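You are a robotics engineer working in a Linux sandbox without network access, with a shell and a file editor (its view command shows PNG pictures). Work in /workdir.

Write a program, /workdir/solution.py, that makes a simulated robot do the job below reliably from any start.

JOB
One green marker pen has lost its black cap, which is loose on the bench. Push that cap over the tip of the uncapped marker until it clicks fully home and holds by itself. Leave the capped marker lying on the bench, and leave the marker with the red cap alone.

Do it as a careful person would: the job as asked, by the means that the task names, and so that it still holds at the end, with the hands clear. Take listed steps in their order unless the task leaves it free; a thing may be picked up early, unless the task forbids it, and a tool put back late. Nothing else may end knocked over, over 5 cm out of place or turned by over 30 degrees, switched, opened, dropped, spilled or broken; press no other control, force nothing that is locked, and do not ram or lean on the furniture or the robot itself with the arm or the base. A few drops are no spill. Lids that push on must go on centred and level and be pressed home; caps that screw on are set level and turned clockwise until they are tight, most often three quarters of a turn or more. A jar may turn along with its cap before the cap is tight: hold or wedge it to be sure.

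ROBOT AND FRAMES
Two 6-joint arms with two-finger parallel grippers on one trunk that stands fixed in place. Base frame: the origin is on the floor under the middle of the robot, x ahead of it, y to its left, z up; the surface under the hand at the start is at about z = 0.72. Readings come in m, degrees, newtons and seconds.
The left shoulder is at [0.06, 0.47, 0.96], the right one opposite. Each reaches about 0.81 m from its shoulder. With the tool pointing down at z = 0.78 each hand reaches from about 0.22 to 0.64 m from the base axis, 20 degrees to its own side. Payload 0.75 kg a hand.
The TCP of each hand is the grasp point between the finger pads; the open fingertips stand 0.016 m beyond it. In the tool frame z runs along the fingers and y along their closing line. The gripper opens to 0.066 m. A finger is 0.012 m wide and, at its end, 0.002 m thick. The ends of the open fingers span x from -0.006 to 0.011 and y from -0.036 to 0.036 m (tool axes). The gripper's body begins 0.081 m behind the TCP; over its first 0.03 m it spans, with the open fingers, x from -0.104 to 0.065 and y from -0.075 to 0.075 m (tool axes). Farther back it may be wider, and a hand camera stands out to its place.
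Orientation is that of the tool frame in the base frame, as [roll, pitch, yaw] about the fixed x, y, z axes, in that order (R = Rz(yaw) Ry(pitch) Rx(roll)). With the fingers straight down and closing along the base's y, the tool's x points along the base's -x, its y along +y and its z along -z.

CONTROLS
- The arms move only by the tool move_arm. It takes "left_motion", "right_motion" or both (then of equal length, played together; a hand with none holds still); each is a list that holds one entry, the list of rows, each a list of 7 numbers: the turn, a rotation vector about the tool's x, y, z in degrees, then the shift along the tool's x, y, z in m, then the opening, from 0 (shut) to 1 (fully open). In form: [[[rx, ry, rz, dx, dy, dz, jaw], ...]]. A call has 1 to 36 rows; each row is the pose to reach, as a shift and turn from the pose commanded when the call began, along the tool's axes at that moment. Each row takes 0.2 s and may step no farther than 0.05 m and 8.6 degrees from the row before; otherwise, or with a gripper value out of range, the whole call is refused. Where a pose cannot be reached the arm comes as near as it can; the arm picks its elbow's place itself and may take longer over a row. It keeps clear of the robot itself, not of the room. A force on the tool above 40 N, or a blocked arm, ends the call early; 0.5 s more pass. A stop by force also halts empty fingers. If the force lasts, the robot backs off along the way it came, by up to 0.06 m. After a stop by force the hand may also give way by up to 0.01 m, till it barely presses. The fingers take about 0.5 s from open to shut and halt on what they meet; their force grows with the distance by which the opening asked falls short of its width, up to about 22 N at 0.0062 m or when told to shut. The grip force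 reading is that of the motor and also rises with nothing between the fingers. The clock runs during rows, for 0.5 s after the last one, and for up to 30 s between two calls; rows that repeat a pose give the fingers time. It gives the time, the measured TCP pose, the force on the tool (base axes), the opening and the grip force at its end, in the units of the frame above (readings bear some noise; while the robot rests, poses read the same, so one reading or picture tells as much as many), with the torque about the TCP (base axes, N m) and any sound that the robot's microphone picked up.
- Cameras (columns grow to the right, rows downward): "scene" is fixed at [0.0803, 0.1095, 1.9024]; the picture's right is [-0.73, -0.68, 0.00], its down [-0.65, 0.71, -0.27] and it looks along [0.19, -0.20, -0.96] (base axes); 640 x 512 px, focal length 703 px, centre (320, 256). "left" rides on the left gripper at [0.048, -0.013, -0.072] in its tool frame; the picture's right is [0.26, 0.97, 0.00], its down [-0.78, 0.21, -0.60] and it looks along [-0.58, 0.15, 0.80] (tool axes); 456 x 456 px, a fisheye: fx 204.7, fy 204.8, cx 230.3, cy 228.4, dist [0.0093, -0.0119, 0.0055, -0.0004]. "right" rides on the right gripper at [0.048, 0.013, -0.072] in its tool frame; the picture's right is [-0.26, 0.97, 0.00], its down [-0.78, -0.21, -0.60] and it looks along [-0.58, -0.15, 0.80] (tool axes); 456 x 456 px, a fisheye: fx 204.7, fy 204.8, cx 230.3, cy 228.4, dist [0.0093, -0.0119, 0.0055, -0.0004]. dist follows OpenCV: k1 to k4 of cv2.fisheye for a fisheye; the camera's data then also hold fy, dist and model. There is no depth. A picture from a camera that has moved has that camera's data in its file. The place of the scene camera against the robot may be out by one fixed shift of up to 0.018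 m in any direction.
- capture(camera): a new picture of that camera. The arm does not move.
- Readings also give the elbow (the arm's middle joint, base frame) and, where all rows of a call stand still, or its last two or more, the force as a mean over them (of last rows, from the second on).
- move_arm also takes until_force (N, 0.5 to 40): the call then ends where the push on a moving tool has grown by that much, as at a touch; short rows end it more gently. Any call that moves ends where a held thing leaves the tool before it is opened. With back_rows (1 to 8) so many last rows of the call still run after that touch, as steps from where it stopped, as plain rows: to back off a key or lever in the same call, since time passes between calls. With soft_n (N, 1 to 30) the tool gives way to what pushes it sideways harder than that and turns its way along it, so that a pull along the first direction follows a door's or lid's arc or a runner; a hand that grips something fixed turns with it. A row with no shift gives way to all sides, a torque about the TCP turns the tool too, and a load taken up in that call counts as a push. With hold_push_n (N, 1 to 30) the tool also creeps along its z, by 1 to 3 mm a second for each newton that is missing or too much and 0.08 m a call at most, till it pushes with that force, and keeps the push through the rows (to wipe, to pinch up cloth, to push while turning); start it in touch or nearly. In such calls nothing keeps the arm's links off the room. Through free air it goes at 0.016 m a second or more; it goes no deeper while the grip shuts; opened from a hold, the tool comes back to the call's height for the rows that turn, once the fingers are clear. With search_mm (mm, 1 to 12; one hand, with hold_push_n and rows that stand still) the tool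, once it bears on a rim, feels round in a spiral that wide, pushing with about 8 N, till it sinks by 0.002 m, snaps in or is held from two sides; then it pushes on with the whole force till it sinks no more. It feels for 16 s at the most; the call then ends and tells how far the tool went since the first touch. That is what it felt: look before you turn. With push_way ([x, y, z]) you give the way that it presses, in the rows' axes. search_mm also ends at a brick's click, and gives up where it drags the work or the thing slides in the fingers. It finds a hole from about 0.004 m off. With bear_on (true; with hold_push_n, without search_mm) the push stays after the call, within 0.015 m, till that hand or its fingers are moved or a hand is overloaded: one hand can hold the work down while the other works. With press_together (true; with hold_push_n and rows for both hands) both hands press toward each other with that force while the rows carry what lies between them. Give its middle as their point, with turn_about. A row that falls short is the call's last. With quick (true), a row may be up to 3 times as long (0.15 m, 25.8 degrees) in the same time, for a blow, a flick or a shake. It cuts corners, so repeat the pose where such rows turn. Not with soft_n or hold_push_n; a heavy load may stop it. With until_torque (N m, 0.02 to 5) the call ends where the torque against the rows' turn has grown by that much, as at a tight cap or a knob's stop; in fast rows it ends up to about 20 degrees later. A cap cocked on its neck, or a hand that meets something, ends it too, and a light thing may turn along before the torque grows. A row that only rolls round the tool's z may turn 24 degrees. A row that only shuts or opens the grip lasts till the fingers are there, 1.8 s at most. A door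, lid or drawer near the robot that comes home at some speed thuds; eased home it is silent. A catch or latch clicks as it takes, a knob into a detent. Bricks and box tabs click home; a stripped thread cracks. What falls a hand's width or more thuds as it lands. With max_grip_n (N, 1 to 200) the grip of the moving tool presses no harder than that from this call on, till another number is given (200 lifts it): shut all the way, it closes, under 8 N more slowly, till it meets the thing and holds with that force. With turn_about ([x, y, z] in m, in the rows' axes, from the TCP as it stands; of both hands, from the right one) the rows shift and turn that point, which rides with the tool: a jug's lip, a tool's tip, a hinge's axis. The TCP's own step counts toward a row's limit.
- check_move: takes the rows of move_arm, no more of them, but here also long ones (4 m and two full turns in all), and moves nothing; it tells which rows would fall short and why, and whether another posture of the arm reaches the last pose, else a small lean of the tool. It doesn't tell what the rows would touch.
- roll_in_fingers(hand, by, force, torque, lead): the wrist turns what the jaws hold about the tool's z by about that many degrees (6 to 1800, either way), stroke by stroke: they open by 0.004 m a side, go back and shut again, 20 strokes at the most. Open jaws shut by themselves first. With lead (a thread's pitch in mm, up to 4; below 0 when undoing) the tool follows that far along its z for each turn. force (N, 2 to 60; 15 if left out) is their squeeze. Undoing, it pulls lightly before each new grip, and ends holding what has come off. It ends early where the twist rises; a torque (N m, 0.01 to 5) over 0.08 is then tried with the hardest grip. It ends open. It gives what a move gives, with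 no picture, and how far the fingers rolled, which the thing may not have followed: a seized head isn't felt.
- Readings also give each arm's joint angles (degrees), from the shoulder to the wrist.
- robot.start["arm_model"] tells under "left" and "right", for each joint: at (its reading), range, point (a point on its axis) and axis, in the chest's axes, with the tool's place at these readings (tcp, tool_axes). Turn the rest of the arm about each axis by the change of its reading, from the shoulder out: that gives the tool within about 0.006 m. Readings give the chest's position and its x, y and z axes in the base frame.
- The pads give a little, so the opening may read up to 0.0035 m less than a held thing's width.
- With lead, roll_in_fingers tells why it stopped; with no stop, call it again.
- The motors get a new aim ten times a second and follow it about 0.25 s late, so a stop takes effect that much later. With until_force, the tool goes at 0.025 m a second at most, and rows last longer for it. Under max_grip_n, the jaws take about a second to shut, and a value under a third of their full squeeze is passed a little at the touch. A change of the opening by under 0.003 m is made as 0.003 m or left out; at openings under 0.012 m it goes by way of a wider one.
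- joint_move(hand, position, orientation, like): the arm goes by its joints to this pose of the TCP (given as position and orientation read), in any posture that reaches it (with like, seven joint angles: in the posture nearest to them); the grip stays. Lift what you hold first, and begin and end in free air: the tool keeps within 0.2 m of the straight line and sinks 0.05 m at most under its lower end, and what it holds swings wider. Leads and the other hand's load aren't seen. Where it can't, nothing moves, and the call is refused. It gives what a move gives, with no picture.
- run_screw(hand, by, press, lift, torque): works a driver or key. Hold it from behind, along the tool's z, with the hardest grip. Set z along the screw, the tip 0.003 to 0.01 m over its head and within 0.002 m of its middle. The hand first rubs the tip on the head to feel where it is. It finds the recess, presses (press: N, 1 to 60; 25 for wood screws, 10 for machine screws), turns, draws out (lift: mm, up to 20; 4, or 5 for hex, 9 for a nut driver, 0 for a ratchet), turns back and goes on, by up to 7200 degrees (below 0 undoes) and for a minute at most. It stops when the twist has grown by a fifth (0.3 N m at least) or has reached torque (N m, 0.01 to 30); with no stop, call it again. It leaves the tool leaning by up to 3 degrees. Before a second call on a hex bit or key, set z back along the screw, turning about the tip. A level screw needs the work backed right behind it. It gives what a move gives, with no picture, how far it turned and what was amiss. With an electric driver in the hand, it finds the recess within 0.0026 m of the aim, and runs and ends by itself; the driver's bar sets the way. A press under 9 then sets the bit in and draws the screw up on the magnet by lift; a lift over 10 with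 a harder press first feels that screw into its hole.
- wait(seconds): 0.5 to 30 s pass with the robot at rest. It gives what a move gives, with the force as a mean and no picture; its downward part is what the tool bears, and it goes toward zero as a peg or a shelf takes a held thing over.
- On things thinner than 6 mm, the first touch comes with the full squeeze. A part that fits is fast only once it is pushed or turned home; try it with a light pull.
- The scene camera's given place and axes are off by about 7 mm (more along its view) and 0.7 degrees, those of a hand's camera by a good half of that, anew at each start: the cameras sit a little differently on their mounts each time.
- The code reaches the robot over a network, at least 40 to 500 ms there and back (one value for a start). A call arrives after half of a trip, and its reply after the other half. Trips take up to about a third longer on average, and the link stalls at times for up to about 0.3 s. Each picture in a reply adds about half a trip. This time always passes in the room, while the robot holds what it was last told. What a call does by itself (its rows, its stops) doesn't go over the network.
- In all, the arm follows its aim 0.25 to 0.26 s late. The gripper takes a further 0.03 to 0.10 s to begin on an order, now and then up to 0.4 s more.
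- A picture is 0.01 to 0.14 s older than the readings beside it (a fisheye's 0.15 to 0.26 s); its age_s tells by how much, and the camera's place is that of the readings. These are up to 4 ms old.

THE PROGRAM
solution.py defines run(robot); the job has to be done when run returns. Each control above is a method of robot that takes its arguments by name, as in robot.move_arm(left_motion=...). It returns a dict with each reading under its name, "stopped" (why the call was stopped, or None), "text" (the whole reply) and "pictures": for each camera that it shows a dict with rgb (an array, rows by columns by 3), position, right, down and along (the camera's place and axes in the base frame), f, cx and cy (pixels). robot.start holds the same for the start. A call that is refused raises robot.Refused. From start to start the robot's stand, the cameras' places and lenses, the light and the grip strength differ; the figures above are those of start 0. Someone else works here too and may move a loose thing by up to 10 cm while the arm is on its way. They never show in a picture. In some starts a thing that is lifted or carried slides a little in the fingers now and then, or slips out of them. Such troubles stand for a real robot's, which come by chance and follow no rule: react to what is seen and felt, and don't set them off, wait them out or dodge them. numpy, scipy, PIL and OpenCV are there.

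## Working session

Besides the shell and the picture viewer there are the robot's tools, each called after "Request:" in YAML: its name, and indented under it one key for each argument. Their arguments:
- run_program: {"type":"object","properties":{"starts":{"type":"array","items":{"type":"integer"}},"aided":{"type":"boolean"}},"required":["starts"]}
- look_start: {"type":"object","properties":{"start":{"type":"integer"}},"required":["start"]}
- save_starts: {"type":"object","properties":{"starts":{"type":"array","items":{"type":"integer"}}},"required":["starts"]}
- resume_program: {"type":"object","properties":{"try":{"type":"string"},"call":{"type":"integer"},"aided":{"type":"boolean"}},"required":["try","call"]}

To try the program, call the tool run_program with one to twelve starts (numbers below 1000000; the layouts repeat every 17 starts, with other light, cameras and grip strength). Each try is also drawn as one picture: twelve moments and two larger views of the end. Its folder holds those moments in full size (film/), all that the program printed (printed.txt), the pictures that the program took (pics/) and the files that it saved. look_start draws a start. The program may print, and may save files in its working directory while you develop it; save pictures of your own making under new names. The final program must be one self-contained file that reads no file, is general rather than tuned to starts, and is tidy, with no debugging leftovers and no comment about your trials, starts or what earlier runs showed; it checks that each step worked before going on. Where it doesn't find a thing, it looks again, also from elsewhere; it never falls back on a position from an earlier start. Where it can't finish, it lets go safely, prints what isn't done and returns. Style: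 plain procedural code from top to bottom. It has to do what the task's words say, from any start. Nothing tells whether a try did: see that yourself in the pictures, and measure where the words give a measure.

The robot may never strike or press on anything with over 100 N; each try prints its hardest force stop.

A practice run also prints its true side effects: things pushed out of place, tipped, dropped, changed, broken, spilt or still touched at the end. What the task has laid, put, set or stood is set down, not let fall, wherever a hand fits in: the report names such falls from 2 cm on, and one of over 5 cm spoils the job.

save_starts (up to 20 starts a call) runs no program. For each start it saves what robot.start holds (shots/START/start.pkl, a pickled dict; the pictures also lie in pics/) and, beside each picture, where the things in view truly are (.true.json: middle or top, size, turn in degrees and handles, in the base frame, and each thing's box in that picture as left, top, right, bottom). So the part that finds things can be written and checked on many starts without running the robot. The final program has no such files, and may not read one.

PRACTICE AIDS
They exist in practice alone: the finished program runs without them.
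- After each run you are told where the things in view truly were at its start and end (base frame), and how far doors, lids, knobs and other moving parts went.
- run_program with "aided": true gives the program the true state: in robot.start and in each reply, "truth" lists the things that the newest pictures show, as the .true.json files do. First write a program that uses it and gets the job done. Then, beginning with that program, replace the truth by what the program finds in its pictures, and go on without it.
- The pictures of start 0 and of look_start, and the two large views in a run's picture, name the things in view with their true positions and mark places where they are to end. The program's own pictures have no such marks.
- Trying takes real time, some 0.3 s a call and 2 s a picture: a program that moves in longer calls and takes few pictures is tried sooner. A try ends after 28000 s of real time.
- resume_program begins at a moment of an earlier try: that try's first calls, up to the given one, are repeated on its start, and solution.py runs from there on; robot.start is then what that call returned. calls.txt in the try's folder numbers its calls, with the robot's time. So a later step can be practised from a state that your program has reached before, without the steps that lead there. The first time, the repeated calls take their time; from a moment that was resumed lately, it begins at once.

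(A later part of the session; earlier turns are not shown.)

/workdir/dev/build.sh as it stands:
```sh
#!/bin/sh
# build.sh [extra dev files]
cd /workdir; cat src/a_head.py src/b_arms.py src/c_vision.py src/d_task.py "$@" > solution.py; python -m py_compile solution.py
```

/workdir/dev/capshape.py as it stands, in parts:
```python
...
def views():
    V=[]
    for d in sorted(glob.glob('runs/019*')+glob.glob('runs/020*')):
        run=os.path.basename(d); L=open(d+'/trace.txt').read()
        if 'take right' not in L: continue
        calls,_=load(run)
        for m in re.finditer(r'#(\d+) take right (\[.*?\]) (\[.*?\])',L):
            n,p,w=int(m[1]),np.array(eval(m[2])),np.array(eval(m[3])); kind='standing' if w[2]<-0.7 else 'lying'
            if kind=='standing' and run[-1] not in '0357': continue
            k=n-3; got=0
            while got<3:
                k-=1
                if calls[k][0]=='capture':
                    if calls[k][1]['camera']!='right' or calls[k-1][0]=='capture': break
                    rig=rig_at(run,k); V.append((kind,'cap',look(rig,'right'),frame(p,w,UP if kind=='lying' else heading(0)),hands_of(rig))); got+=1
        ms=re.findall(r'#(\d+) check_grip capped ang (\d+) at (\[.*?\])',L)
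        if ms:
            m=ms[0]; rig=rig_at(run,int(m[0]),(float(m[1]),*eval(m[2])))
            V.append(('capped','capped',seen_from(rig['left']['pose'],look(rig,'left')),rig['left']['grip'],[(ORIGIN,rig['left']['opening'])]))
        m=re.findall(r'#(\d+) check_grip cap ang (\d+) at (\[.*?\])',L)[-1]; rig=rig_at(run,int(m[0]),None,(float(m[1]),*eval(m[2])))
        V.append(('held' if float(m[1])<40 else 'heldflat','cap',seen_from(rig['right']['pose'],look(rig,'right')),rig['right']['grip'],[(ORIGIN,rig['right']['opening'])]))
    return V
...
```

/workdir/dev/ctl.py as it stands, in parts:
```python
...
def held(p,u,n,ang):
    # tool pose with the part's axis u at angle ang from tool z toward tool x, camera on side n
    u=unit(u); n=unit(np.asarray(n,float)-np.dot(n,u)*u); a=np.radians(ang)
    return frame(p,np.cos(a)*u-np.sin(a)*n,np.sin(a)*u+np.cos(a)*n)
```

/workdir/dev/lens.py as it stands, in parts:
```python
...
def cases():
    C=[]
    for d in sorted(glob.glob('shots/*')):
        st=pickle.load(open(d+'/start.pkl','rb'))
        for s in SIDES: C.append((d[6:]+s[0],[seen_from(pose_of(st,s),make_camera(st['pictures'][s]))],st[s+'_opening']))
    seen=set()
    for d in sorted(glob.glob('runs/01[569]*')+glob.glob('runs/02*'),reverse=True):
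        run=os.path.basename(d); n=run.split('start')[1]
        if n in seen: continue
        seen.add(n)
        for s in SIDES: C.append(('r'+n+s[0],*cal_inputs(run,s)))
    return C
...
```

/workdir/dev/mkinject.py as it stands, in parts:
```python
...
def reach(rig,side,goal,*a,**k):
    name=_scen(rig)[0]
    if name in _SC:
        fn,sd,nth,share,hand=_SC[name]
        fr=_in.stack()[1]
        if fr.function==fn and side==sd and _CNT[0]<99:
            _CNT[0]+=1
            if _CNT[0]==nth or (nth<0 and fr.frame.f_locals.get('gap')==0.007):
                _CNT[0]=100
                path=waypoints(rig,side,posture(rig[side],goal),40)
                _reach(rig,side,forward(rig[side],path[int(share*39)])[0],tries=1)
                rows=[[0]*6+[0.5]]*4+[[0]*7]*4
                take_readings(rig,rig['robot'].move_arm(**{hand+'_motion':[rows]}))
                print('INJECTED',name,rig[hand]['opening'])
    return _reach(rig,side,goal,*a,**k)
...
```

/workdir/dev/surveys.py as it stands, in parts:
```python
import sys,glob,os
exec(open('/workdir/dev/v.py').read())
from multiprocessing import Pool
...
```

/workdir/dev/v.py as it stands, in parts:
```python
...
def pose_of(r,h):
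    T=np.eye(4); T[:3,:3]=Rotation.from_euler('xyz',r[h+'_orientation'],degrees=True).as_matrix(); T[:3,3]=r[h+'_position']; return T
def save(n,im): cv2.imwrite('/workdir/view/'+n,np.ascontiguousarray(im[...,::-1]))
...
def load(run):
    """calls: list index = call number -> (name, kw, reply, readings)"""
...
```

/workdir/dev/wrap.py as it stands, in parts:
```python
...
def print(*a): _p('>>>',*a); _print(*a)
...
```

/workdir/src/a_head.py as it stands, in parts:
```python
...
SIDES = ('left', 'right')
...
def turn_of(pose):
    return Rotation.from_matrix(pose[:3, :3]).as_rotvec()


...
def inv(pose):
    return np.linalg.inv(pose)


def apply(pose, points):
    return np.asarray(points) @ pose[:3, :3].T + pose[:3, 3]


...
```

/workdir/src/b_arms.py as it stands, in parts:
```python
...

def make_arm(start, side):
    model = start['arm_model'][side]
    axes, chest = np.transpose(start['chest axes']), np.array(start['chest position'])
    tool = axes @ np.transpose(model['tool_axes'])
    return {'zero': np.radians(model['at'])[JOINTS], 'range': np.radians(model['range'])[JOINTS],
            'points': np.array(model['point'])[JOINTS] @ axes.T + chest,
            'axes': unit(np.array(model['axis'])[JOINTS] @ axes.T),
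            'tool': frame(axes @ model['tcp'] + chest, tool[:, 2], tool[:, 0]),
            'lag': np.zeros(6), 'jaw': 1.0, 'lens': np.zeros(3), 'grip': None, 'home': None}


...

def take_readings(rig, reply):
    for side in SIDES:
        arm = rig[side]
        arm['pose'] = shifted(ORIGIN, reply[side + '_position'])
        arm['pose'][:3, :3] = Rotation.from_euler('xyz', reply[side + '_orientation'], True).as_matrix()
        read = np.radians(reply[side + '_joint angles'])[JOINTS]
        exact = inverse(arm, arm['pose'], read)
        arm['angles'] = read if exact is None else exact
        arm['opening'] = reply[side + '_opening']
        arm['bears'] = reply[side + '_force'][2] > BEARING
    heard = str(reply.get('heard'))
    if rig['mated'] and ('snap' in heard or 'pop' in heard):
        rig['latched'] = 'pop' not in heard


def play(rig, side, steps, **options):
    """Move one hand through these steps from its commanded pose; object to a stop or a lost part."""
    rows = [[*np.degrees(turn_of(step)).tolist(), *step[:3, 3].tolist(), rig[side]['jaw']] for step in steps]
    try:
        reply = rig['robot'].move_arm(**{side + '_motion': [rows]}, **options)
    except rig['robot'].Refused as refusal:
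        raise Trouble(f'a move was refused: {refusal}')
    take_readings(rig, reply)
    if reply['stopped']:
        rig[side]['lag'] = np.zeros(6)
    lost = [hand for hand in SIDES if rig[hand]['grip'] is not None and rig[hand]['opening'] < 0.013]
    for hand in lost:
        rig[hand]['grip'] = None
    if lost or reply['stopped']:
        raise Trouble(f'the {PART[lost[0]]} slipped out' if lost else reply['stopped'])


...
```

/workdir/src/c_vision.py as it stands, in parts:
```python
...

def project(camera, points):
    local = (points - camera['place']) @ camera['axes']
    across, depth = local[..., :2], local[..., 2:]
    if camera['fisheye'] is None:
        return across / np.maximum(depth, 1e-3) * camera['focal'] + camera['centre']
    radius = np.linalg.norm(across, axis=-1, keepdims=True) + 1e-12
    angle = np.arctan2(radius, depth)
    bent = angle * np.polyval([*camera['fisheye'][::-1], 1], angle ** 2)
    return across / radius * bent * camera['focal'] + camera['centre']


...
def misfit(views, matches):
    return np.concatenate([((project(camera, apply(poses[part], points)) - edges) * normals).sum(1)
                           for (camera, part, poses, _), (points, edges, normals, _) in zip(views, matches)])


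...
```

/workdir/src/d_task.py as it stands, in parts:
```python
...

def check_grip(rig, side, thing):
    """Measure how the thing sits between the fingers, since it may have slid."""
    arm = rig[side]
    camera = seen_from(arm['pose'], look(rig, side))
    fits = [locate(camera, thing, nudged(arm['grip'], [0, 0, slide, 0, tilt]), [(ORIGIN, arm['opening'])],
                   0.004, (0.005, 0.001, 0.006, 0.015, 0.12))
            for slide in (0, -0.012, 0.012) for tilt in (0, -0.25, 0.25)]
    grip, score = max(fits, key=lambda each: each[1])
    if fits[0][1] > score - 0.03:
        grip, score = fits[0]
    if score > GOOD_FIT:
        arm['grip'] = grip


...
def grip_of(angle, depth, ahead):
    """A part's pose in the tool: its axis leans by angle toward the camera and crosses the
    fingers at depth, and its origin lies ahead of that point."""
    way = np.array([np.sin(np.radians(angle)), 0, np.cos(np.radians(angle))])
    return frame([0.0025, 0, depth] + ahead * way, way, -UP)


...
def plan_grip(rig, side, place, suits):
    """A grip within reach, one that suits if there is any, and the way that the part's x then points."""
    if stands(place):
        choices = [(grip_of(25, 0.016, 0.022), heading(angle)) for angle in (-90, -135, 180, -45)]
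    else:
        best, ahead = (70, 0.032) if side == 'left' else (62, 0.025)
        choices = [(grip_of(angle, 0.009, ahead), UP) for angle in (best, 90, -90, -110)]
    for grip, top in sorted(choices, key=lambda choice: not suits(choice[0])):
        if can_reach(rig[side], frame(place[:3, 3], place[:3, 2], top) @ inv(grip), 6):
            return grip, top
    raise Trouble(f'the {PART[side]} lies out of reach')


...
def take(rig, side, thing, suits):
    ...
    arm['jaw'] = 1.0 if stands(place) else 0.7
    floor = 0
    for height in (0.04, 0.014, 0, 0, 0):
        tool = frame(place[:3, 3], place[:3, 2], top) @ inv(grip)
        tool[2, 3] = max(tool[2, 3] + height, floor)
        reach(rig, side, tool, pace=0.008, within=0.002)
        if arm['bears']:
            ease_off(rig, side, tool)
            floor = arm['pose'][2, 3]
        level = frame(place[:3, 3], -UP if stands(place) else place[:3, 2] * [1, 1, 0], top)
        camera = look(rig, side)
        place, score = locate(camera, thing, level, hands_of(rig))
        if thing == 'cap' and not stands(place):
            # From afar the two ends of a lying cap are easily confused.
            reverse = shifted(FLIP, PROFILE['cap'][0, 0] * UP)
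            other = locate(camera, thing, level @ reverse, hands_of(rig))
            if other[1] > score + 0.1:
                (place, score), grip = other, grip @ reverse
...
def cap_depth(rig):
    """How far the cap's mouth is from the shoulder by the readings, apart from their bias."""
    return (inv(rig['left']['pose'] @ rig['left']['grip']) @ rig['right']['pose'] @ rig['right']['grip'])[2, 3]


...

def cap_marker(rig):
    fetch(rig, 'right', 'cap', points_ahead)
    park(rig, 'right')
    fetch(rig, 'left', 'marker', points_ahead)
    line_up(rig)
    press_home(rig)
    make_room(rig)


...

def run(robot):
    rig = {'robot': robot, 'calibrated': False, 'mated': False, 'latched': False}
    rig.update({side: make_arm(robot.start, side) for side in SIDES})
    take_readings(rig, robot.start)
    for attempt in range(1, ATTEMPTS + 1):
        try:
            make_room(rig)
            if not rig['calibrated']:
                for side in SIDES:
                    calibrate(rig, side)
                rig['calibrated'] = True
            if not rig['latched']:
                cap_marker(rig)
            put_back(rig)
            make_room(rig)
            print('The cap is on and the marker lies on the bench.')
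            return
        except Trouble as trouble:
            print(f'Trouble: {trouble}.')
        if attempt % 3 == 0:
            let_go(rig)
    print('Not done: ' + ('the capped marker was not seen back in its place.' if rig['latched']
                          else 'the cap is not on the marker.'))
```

View /workdir/runs/025_start0/film.png

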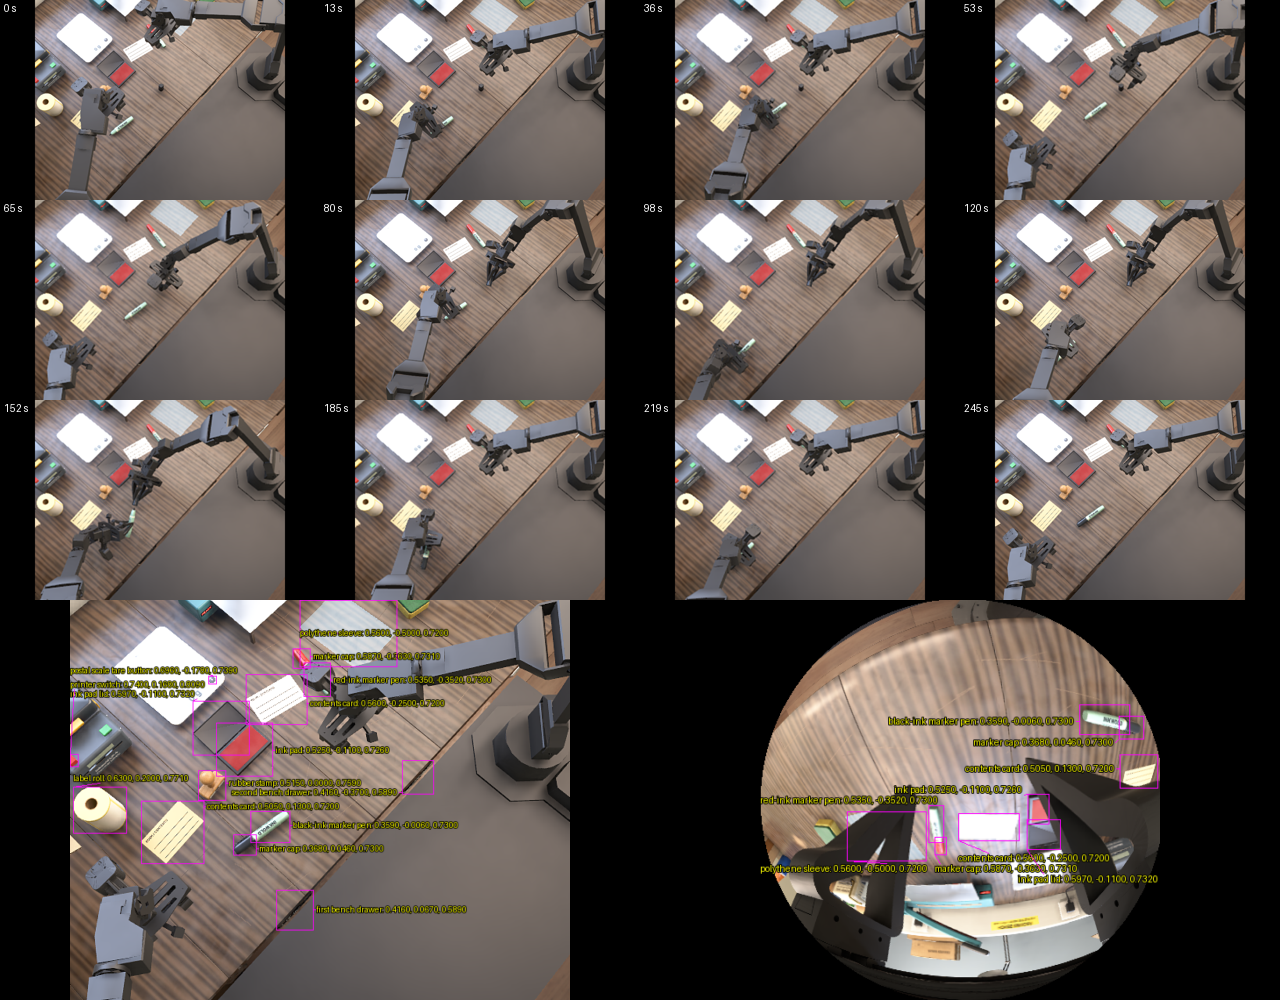

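```bash
cd /workdir && cat > /tmp/dep.py <<'E'
exec(open('/workdir/dev/v.py').read())
import glob,os
rows=[]
for d in sorted(glob.glob('runs/01[569]*')+glob.glob('runs/02*')):
    run=os.path.basename(d)
    try: calls,_=load(run)
    except Exception: continue
    tr=open(d+'/trace.txt').read().split('\n')
    for i,l in enumerate(tr):
        if ' take ' in l:
            g=[x for x in tr[:i] if 'check_grip' in x][-1]
            m=re.search(r'#(\d+) check_grip (\w+) ang (-?\d+) at (\[.*?\]) ([\d.]+)',g)
            n=int(m[1]); a=np.radians(int(m[3])); p=eval(m[4]); side='right' if m[2]=='cap' else 'left'
            if abs(int(m[3]))<40: continue
            dep=p[2]-(p[0]-2.5)/np.tan(a)
            k=max(j for j in range(n) if calls[j][0]=='move_arm'); r=calls[k][2]; pr=calls[k-1][3]
            rows.append((dep,run,m[2],int(m[3]),pr[side+'_force'],r[side+'_force'],round(np.linalg.norm(r[side+'_force']),1),(np.subtract(r[side+'_position'],pr[side+'_position'])*1e3).round(1)))
D=np.array([r[0] for r in rows]); print(len(D),np.percentile(D,[0,5,25,50,75,95,100]).round(1))
for r in sorted(rows,key=lambda r:r[0]): print('%.1f'%r[0],*r[1:])
E
python /tmp/dep.py | awk 'NR<16 || NR%6==0'
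```

```text
88 [ 3.3  6.5  7.8  8.3  9.4 11.3 14.7]
3.3 025_start0 capped 90 [3.0, -2.5, 5.7] [-2.2, 2.7, 7.1] 7.9 [-1.  -0.1 -0.9]
4.7 021_start9 cap -118 [-9.9, -6.5, 7.1] [-10.8, -6.6, 6.2] 14.1 [0.9 0.8 0.1]
5.1 021_start13 marker 67 [-4.4, 4.9, 4.2] [-7.0, 6.2, 4.9] 10.6 [-0.2 -0.1 -0.1]
6.1 025_start1 marker 90 [14.4, -17.7, -6.1] [14.8, -19.2, -2.7] 24.4 [-0.4  1.  -1.7]
6.4 019_start0 marker 82 [2.9, -4.1, 6.6] [4.8, -6.8, 6.9] 10.8 [ 0.4  0.3 -0.7]
6.7 019_start6 marker 82 [-0.6, 0.0, 4.3] [-6.0, 8.7, 5.6] 12.0 [-0.1  0.1 -0.3]
6.7 019_start4 marker 68 [-6.4, 12.2, 5.9] [-6.9, 12.4, 4.5] 14.9 [-0.4 -1.1 -0.6]
6.7 016_start102 marker 82 [-5.9, 10.1, 4.0] [-6.1, 9.3, 4.1] 11.9 [ 0.   0.5 -0.4]
6.8 020_start8 cap 62 [1.8, 3.2, 4.4] [-3.5, -2.5, 6.0] 7.4 [-1.5  0.  -1.2]
7.0 021_start3 marker 90 [15.4, -23.8, -6.8] [15.3, -22.7, -1.7] 27.4 [0.5 0.5 0.1]
7.0 019_start3 marker 82 [12.3, -23.4, -5.9] [8.6, -13.9, -0.6] 16.4 [1.6 2.8 0.1]
7.1 016_start111 marker 69 [-11.8, 19.6, 5.3] [1.2, -2.9, 4.2] 5.2 [ 0.8 -1.4 -0.9]
7.2 016_start108 marker 81 [1.7, -3.7, 5.0] [-2.7, 2.8, 6.1] 7.2 [-0.4  0.4 -1. ]
7.3 019_start7 marker 70 [2.0, -3.3, 7.0] [-2.9, -2.6, 11.8] 12.4 [-4.7  0.4 -0.2]
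7.6 019_start0 cap 59 [-6.2, -10.2, 6.7] [-5.0, -10.7, 4.5] 12.6 [0.8 0.2 0. ]
7.8 025_start15 capped 69 [-15.0, 16.5, 4.7] [-11.8, 13.7, 4.5] 18.6 [ 0.3 -0.4 -0.1]
8.0 019_start7 capped 73 [6.1, -8.3, 7.5] [3.4, -5.7, 8.2] 10.5 [-1.1  2.6 -1.2]
8.1 020_start11 marker 69 [4.7, -9.7, 11.0] [-2.2, -1.3, 8.2] 8.6 [-2.6 -0.1 -1.3]
8.2 016_start109 marker 70 [-9.4, 11.2, 6.1] [-6.6, 6.6, 6.6] 11.4 [ 0.7 -0.2 -0.8]
8.5 015_start14 marker 70 [1.3, -2.7, 4.1] [1.2, -2.9, 4.5] 5.5 [ 0.1  0.2 -0.5]
8.7 021_start9 marker 69 [-12.8, 22.5, 5.1] [2.2, -3.2, 3.4] 5.2 [ 0.7 -0.7 -0.1]
8.9 015_start15 marker 70 [-10.1, 13.5, 6.0] [-4.5, 7.0, 5.0] 9.7 [ 1.2 -0.9 -0.4]
9.2 015_start11 marker 70 [3.0, -6.3, 5.3] [6.2, -9.7, 6.2] 13.1 [ 0.   0.6 -0.9]
9.5 019_start1 marker 70 [-8.5, 11.9, 6.0] [-5.4, 7.7, 5.2] 10.7 [ 0.7 -1.  -0.3]
10.0 021_start14 marker 72 [12.5, -20.1, -8.6] [13.5, -19.1, -3.4] 23.6 [-0.4  0.4 -0.2]
10.8 019_start3 marker 82 [-12.2, 18.1, 5.2] [-1.4, 1.8, 6.0] 6.4 [ 1.2 -1.4  0. ]
```

```bash
cd /workdir && python /tmp/dep.py | tail -9; cut -c1-170 runs/025_start7/trace.txt | grep -v truth
```

```text
10.3 020_start8 marker 70 [-7.8, 12.5, 5.8] [-9.6, 15.3, 4.9] 18.7 [ 1.  -1.4 -0.1]
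10.4 015_start2 marker 69 [-11.4, 17.7, 5.2] [-8.9, 14.2, 5.7] 17.7 [ 0.2 -0.4 -0.1]
10.5 019_start4 marker 70 [-8.7, 12.7, 5.6] [-6.9, 10.2, 4.6] 13.1 [ 1.4 -1.6 -0.3]
10.8 019_start3 marker 82 [-12.2, 18.1, 5.2] [-1.4, 1.8, 6.0] 6.4 [ 1.2 -1.4  0. ]
11.6 021_start6 marker 91 [-9.6, 13.7, 3.6] [0.8, -1.5, 3.2] 3.6 [ 0.  -0.2 -0.1]
12.5 016_start105 marker 82 [-3.1, 6.1, -6.5] [7.3, -10.1, -1.0] 12.5 [-0.1 -0.7  1.2]
12.7 020_start9 cap 55 [-11.0, -16.1, 5.4] [-8.1, -12.0, 4.8] 15.3 [-0.4  0.7 -0.1]
14.5 019_start6 cap 63 [3.5, 4.4, 4.7] [2.6, 2.8, 3.9] 5.5 [-0.4 -1.  -1.3]
14.7 025_start7 marker 69 [6.4, -5.0, 7.6] [0.6, -6.4, 14.5] 15.9 [-9.2 -0.3 -0.4]
  4.5 #3 lens_offset [-0.5, -1.3, -8.2] 0.97 n=2
  4.5 #3 calibrate [-0.5, -1.3, -8.2]
  4.5 >>> INJECTED lens
  4.5 #4 lens_offset [-0.0, -1.6, -5.5] 0.97 n=2
  4.5 #4 calibrate [-0.0, -1.6, -5.5]
  4.5 >>> INJECTED lens
  4.5 #6 survey cap [(2.68, [0.341, -0.101, 0.72], [0.0, 0.0, -1.0]), (1.37, [0.356, -0.07, 0.715], [0.4, 0.9, -0.3])]
 15.6 #9 survey cap [(2.6, [0.345, -0.082, 0.714], [-0.0, -0.0, -1.0]), (1.35, [0.351, -0.049, 0.722], [0.2, 1.0, -0.1])]
 28.7 #17 check_grip cap ang 27 at [14.2, -0.7, 36.1] 0.80
 31.2 #18 take right [0.351, -0.079, 0.713] [-0.023, -0.061, -0.998]
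 37.1 #21 survey marker [(3.61, [0.356, 0.191, 0.728], [-0.0, 1.0, 0.1]), (1.7, [0.356, 0.122, 0.725], [-0.0, -1.0, 0.0])]
 45.7 #24 survey marker [(2.67, [0.354, 0.199, 0.722], [0.0, 1.0, -0.0]), (1.3, [0.352, 0.129, 0.729], [-0.0, -1.0, 0.1])]
 57.5 #31 ease_off left blocked 5.9
 63.5 #39 check_grip marker ang 69 at [30.0, -1.2, 25.3] 0.80
 66.4 #40 take left [0.349, 0.199, 0.725] [-0.007, 1.0, 0.01]
 77.0 #43 check_grip marker ang 69 at [30.0, -1.2, 25.0] 0.87
 80.5 #45 check_grip cap ang 31 at [15.3, -0.3, 37.7] 0.88
 80.5 #47 measure_pair off [-23.7, -5.6, 75.3] [-9.0, -5.3] sh [0.85, 0.92, 0.7, 0.2, 13.0] | ang 70 at [29.5, -0.9, 23.9] | ang 30 at [15.2, 0.0, 37.6]
 87.8 #51 measure_pair off [9.9, 7.8, 44.5] [5.3, -1.4] sh [0.84, 0.9, 0.67, 0.74, 13.0] | ang 70 at [29.5, -1.0, 24.3] | ang 28 at [15.2, -1.0, 37.2]
 92.9 #55 measure_pair off [-1.6, -1.3, 40.1] [0.2, 0.2] sh [0.9, 0.88, 0.66, 0.7, 1.0] | ang 69 at [29.5, -1.0, 24.7] | ang 27 at [15.2, -0.3, 36.7]
 95.2 #58 measure_pair off [0.0, 1.0, 34.7] [0.2, -0.4] sh [0.9, 0.81, 0.66, 0.66, 1.0] | ang 69 at [29.4, -1.0, 25.1] | ang 27 at [15.8, -0.8, 36.6]
 97.6 #61 measure_pair off [1.2, 1.2, 23.1] [0.4, -0.3] sh [0.87, 0.85, 0.62, 0.67, 1.0] | ang 69 at [29.7, -1.0, 24.8] | ang 26 at [15.8, -0.8, 36.7]
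100.1 #64 measure_pair off [0.1, 0.3, 14.8] [0.1, -0.1] sh [0.92, 0.86, 0.69, 0.62, 1.0] | ang 69 at [29.8, -1.1, 24.7] | ang 26 at [15.4, -0.6, 36.4]
106.3 #67 ['heard: snap']
106.3 #67 push 14 depth -21.5
107.8 #68 push -6 depth -21.8
127.3 #74 check_grip capped ang 67 at [31.1, -0.6, 26.1] 0.73
130.6 #76 check_grip capped ang 67 at [31.5, -0.6, 26.9] 0.75
135.5 #78 ease_off left blocked 5.0
139.7 #80 lay capped
139.7 #82 survey capped [(1.52, [0.348, 0.2, 0.723], [0.0, 1.0, -0.1])]
149.6 >>> The cap is on and the marker lies on the bench.
```

```bash
cd /workdir && python - <<'E'
def sub(path, old, new):
    s=open(path).read(); assert s.count(old)==1,(path,old,s.count(old)); open(path,'w').write(s.replace(old,new))
d='src/d_task.py'
sub(d,"grip_of(angle, 0.009, ahead)","grip_of(angle, 0.01, ahead)")
sub(d,"floor = arm['pose'][2, 3]\n","floor = arm['pose'][2, 3] + 0.002\n")
E
dev/build.sh && awk 'length>108{print FILENAME": "FNR": "length}' src/*.py; python - <<'E'
import ast,collections
src=open('/workdir/solution.py').read(); t=ast.parse(src)
loads=collections.Counter(n.id for n in ast.walk(t) if isinstance(n,ast.Name) and isinstance(n.ctx,ast.Load))
for n in t.body:
    names=[n.name] if isinstance(n,(ast.FunctionDef,ast.ClassDef)) else [x.id for tt in getattr(n,'targets',[]) for x in ast.walk(tt) if isinstance(x,ast.Name)]
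    for k in names:
        if not loads[k]: print('unused',k)
    if isinstance(n,ast.FunctionDef):
        L={x.id for x in ast.walk(n) if isinstance(x,ast.Name) and isinstance(x.ctx,ast.Load)}
        S={x.id for x in ast.walk(n) if isinstance(x,ast.Name) and isinstance(x.ctx,ast.Store)}|{a.arg for a in n.args.args}
        if S-L-{'_'}: print(n.name,'unused',S-L-{'_'})
        if not ast.get_docstring(n) and n.end_lineno-n.lineno>4: print('no doc',n.name,n.end_lineno-n.lineno)
print(len(src.split('\n')))
E
```

```text
src/b_arms.py: 94: 109
src/c_vision.py: 217: 109
src/d_task.py: 280: 111
no doc make_arm 8
no doc take_readings 12
no doc make_camera 6
no doc project 8
no doc cap_marker 6
unused run
no doc run 22
989
```

```bash
cd /workdir && python - <<'E'
def sub(path, old, new):
    s=open(path).read(); assert s.count(old)==1,(path,old,s.count(old)); open(path,'w').write(s.replace(old,new))
a,b,c,d=['src/'+n for n in ('a_head.py','b_arms.py','c_vision.py','d_task.py')]
sub(b,'''def make_arm(start, side):
''','''def make_arm(start, side):
    """An arm's model and state: grip is the held part's pose in the tool, home where it first lay,
    and lens the correction to the place of the hand's camera."""
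''')
sub(b,'''def take_readings(rig, reply):
''','''def take_readings(rig, reply):
    """Note where both arms are, and whether the cap was heard to snap in or pop off."""
''')
sub(b,'''    rows = [[*np.degrees(turn_of(step)).tolist(), *step[:3, 3].tolist(), rig[side]['jaw']] for step in steps]
''','''    rows = [np.r_[np.degrees(turn_of(step)), step[:3, 3], rig[side]['jaw']].tolist() for step in steps]
''')
sub(c,'''def project(camera, points):
''','''def project(camera, points):
    """The pixels at which a pinhole or fisheye camera shows these points."""
''')
sub(c,'''    return np.concatenate([((project(camera, apply(poses[part], points)) - edges) * normals).sum(1)
                           for (camera, part, poses, _), (points, edges, normals, _) in zip(views, matches)])
''','''    """How far each matched outline point lies from its edge, in pixels."""
    errors = [((project(camera, apply(poses[part], points)) - edges) * normals).sum(1)
              for (camera, part, poses, _), (points, edges, normals, _) in zip(views, matches)]
    return np.concatenate(errors)
''')
sub(d,'''    return (inv(rig['left']['pose'] @ rig['left']['grip']) @ rig['right']['pose'] @ rig['right']['grip'])[2, 3]
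''','''    marker, cap = (rig[side]['pose'] @ rig[side]['grip'] for side in SIDES)
    return (inv(marker) @ cap)[2, 3]
''')
sub(d,'''def cap_marker(rig):
''','''def cap_marker(rig):
    """Take both parts, join them, and leave the capped marker in the left hand."""
''')
sub(d,'''def run(robot):
''','''def run(robot):
    """Do the job; after any trouble, clear the hands and go on from what is still held."""
    # mated: the right hand is at the marker's tip. latched: the cap has snapped in.
''')
E
dev/build.sh dev/wrap.py && echo built
```

```text
built
```

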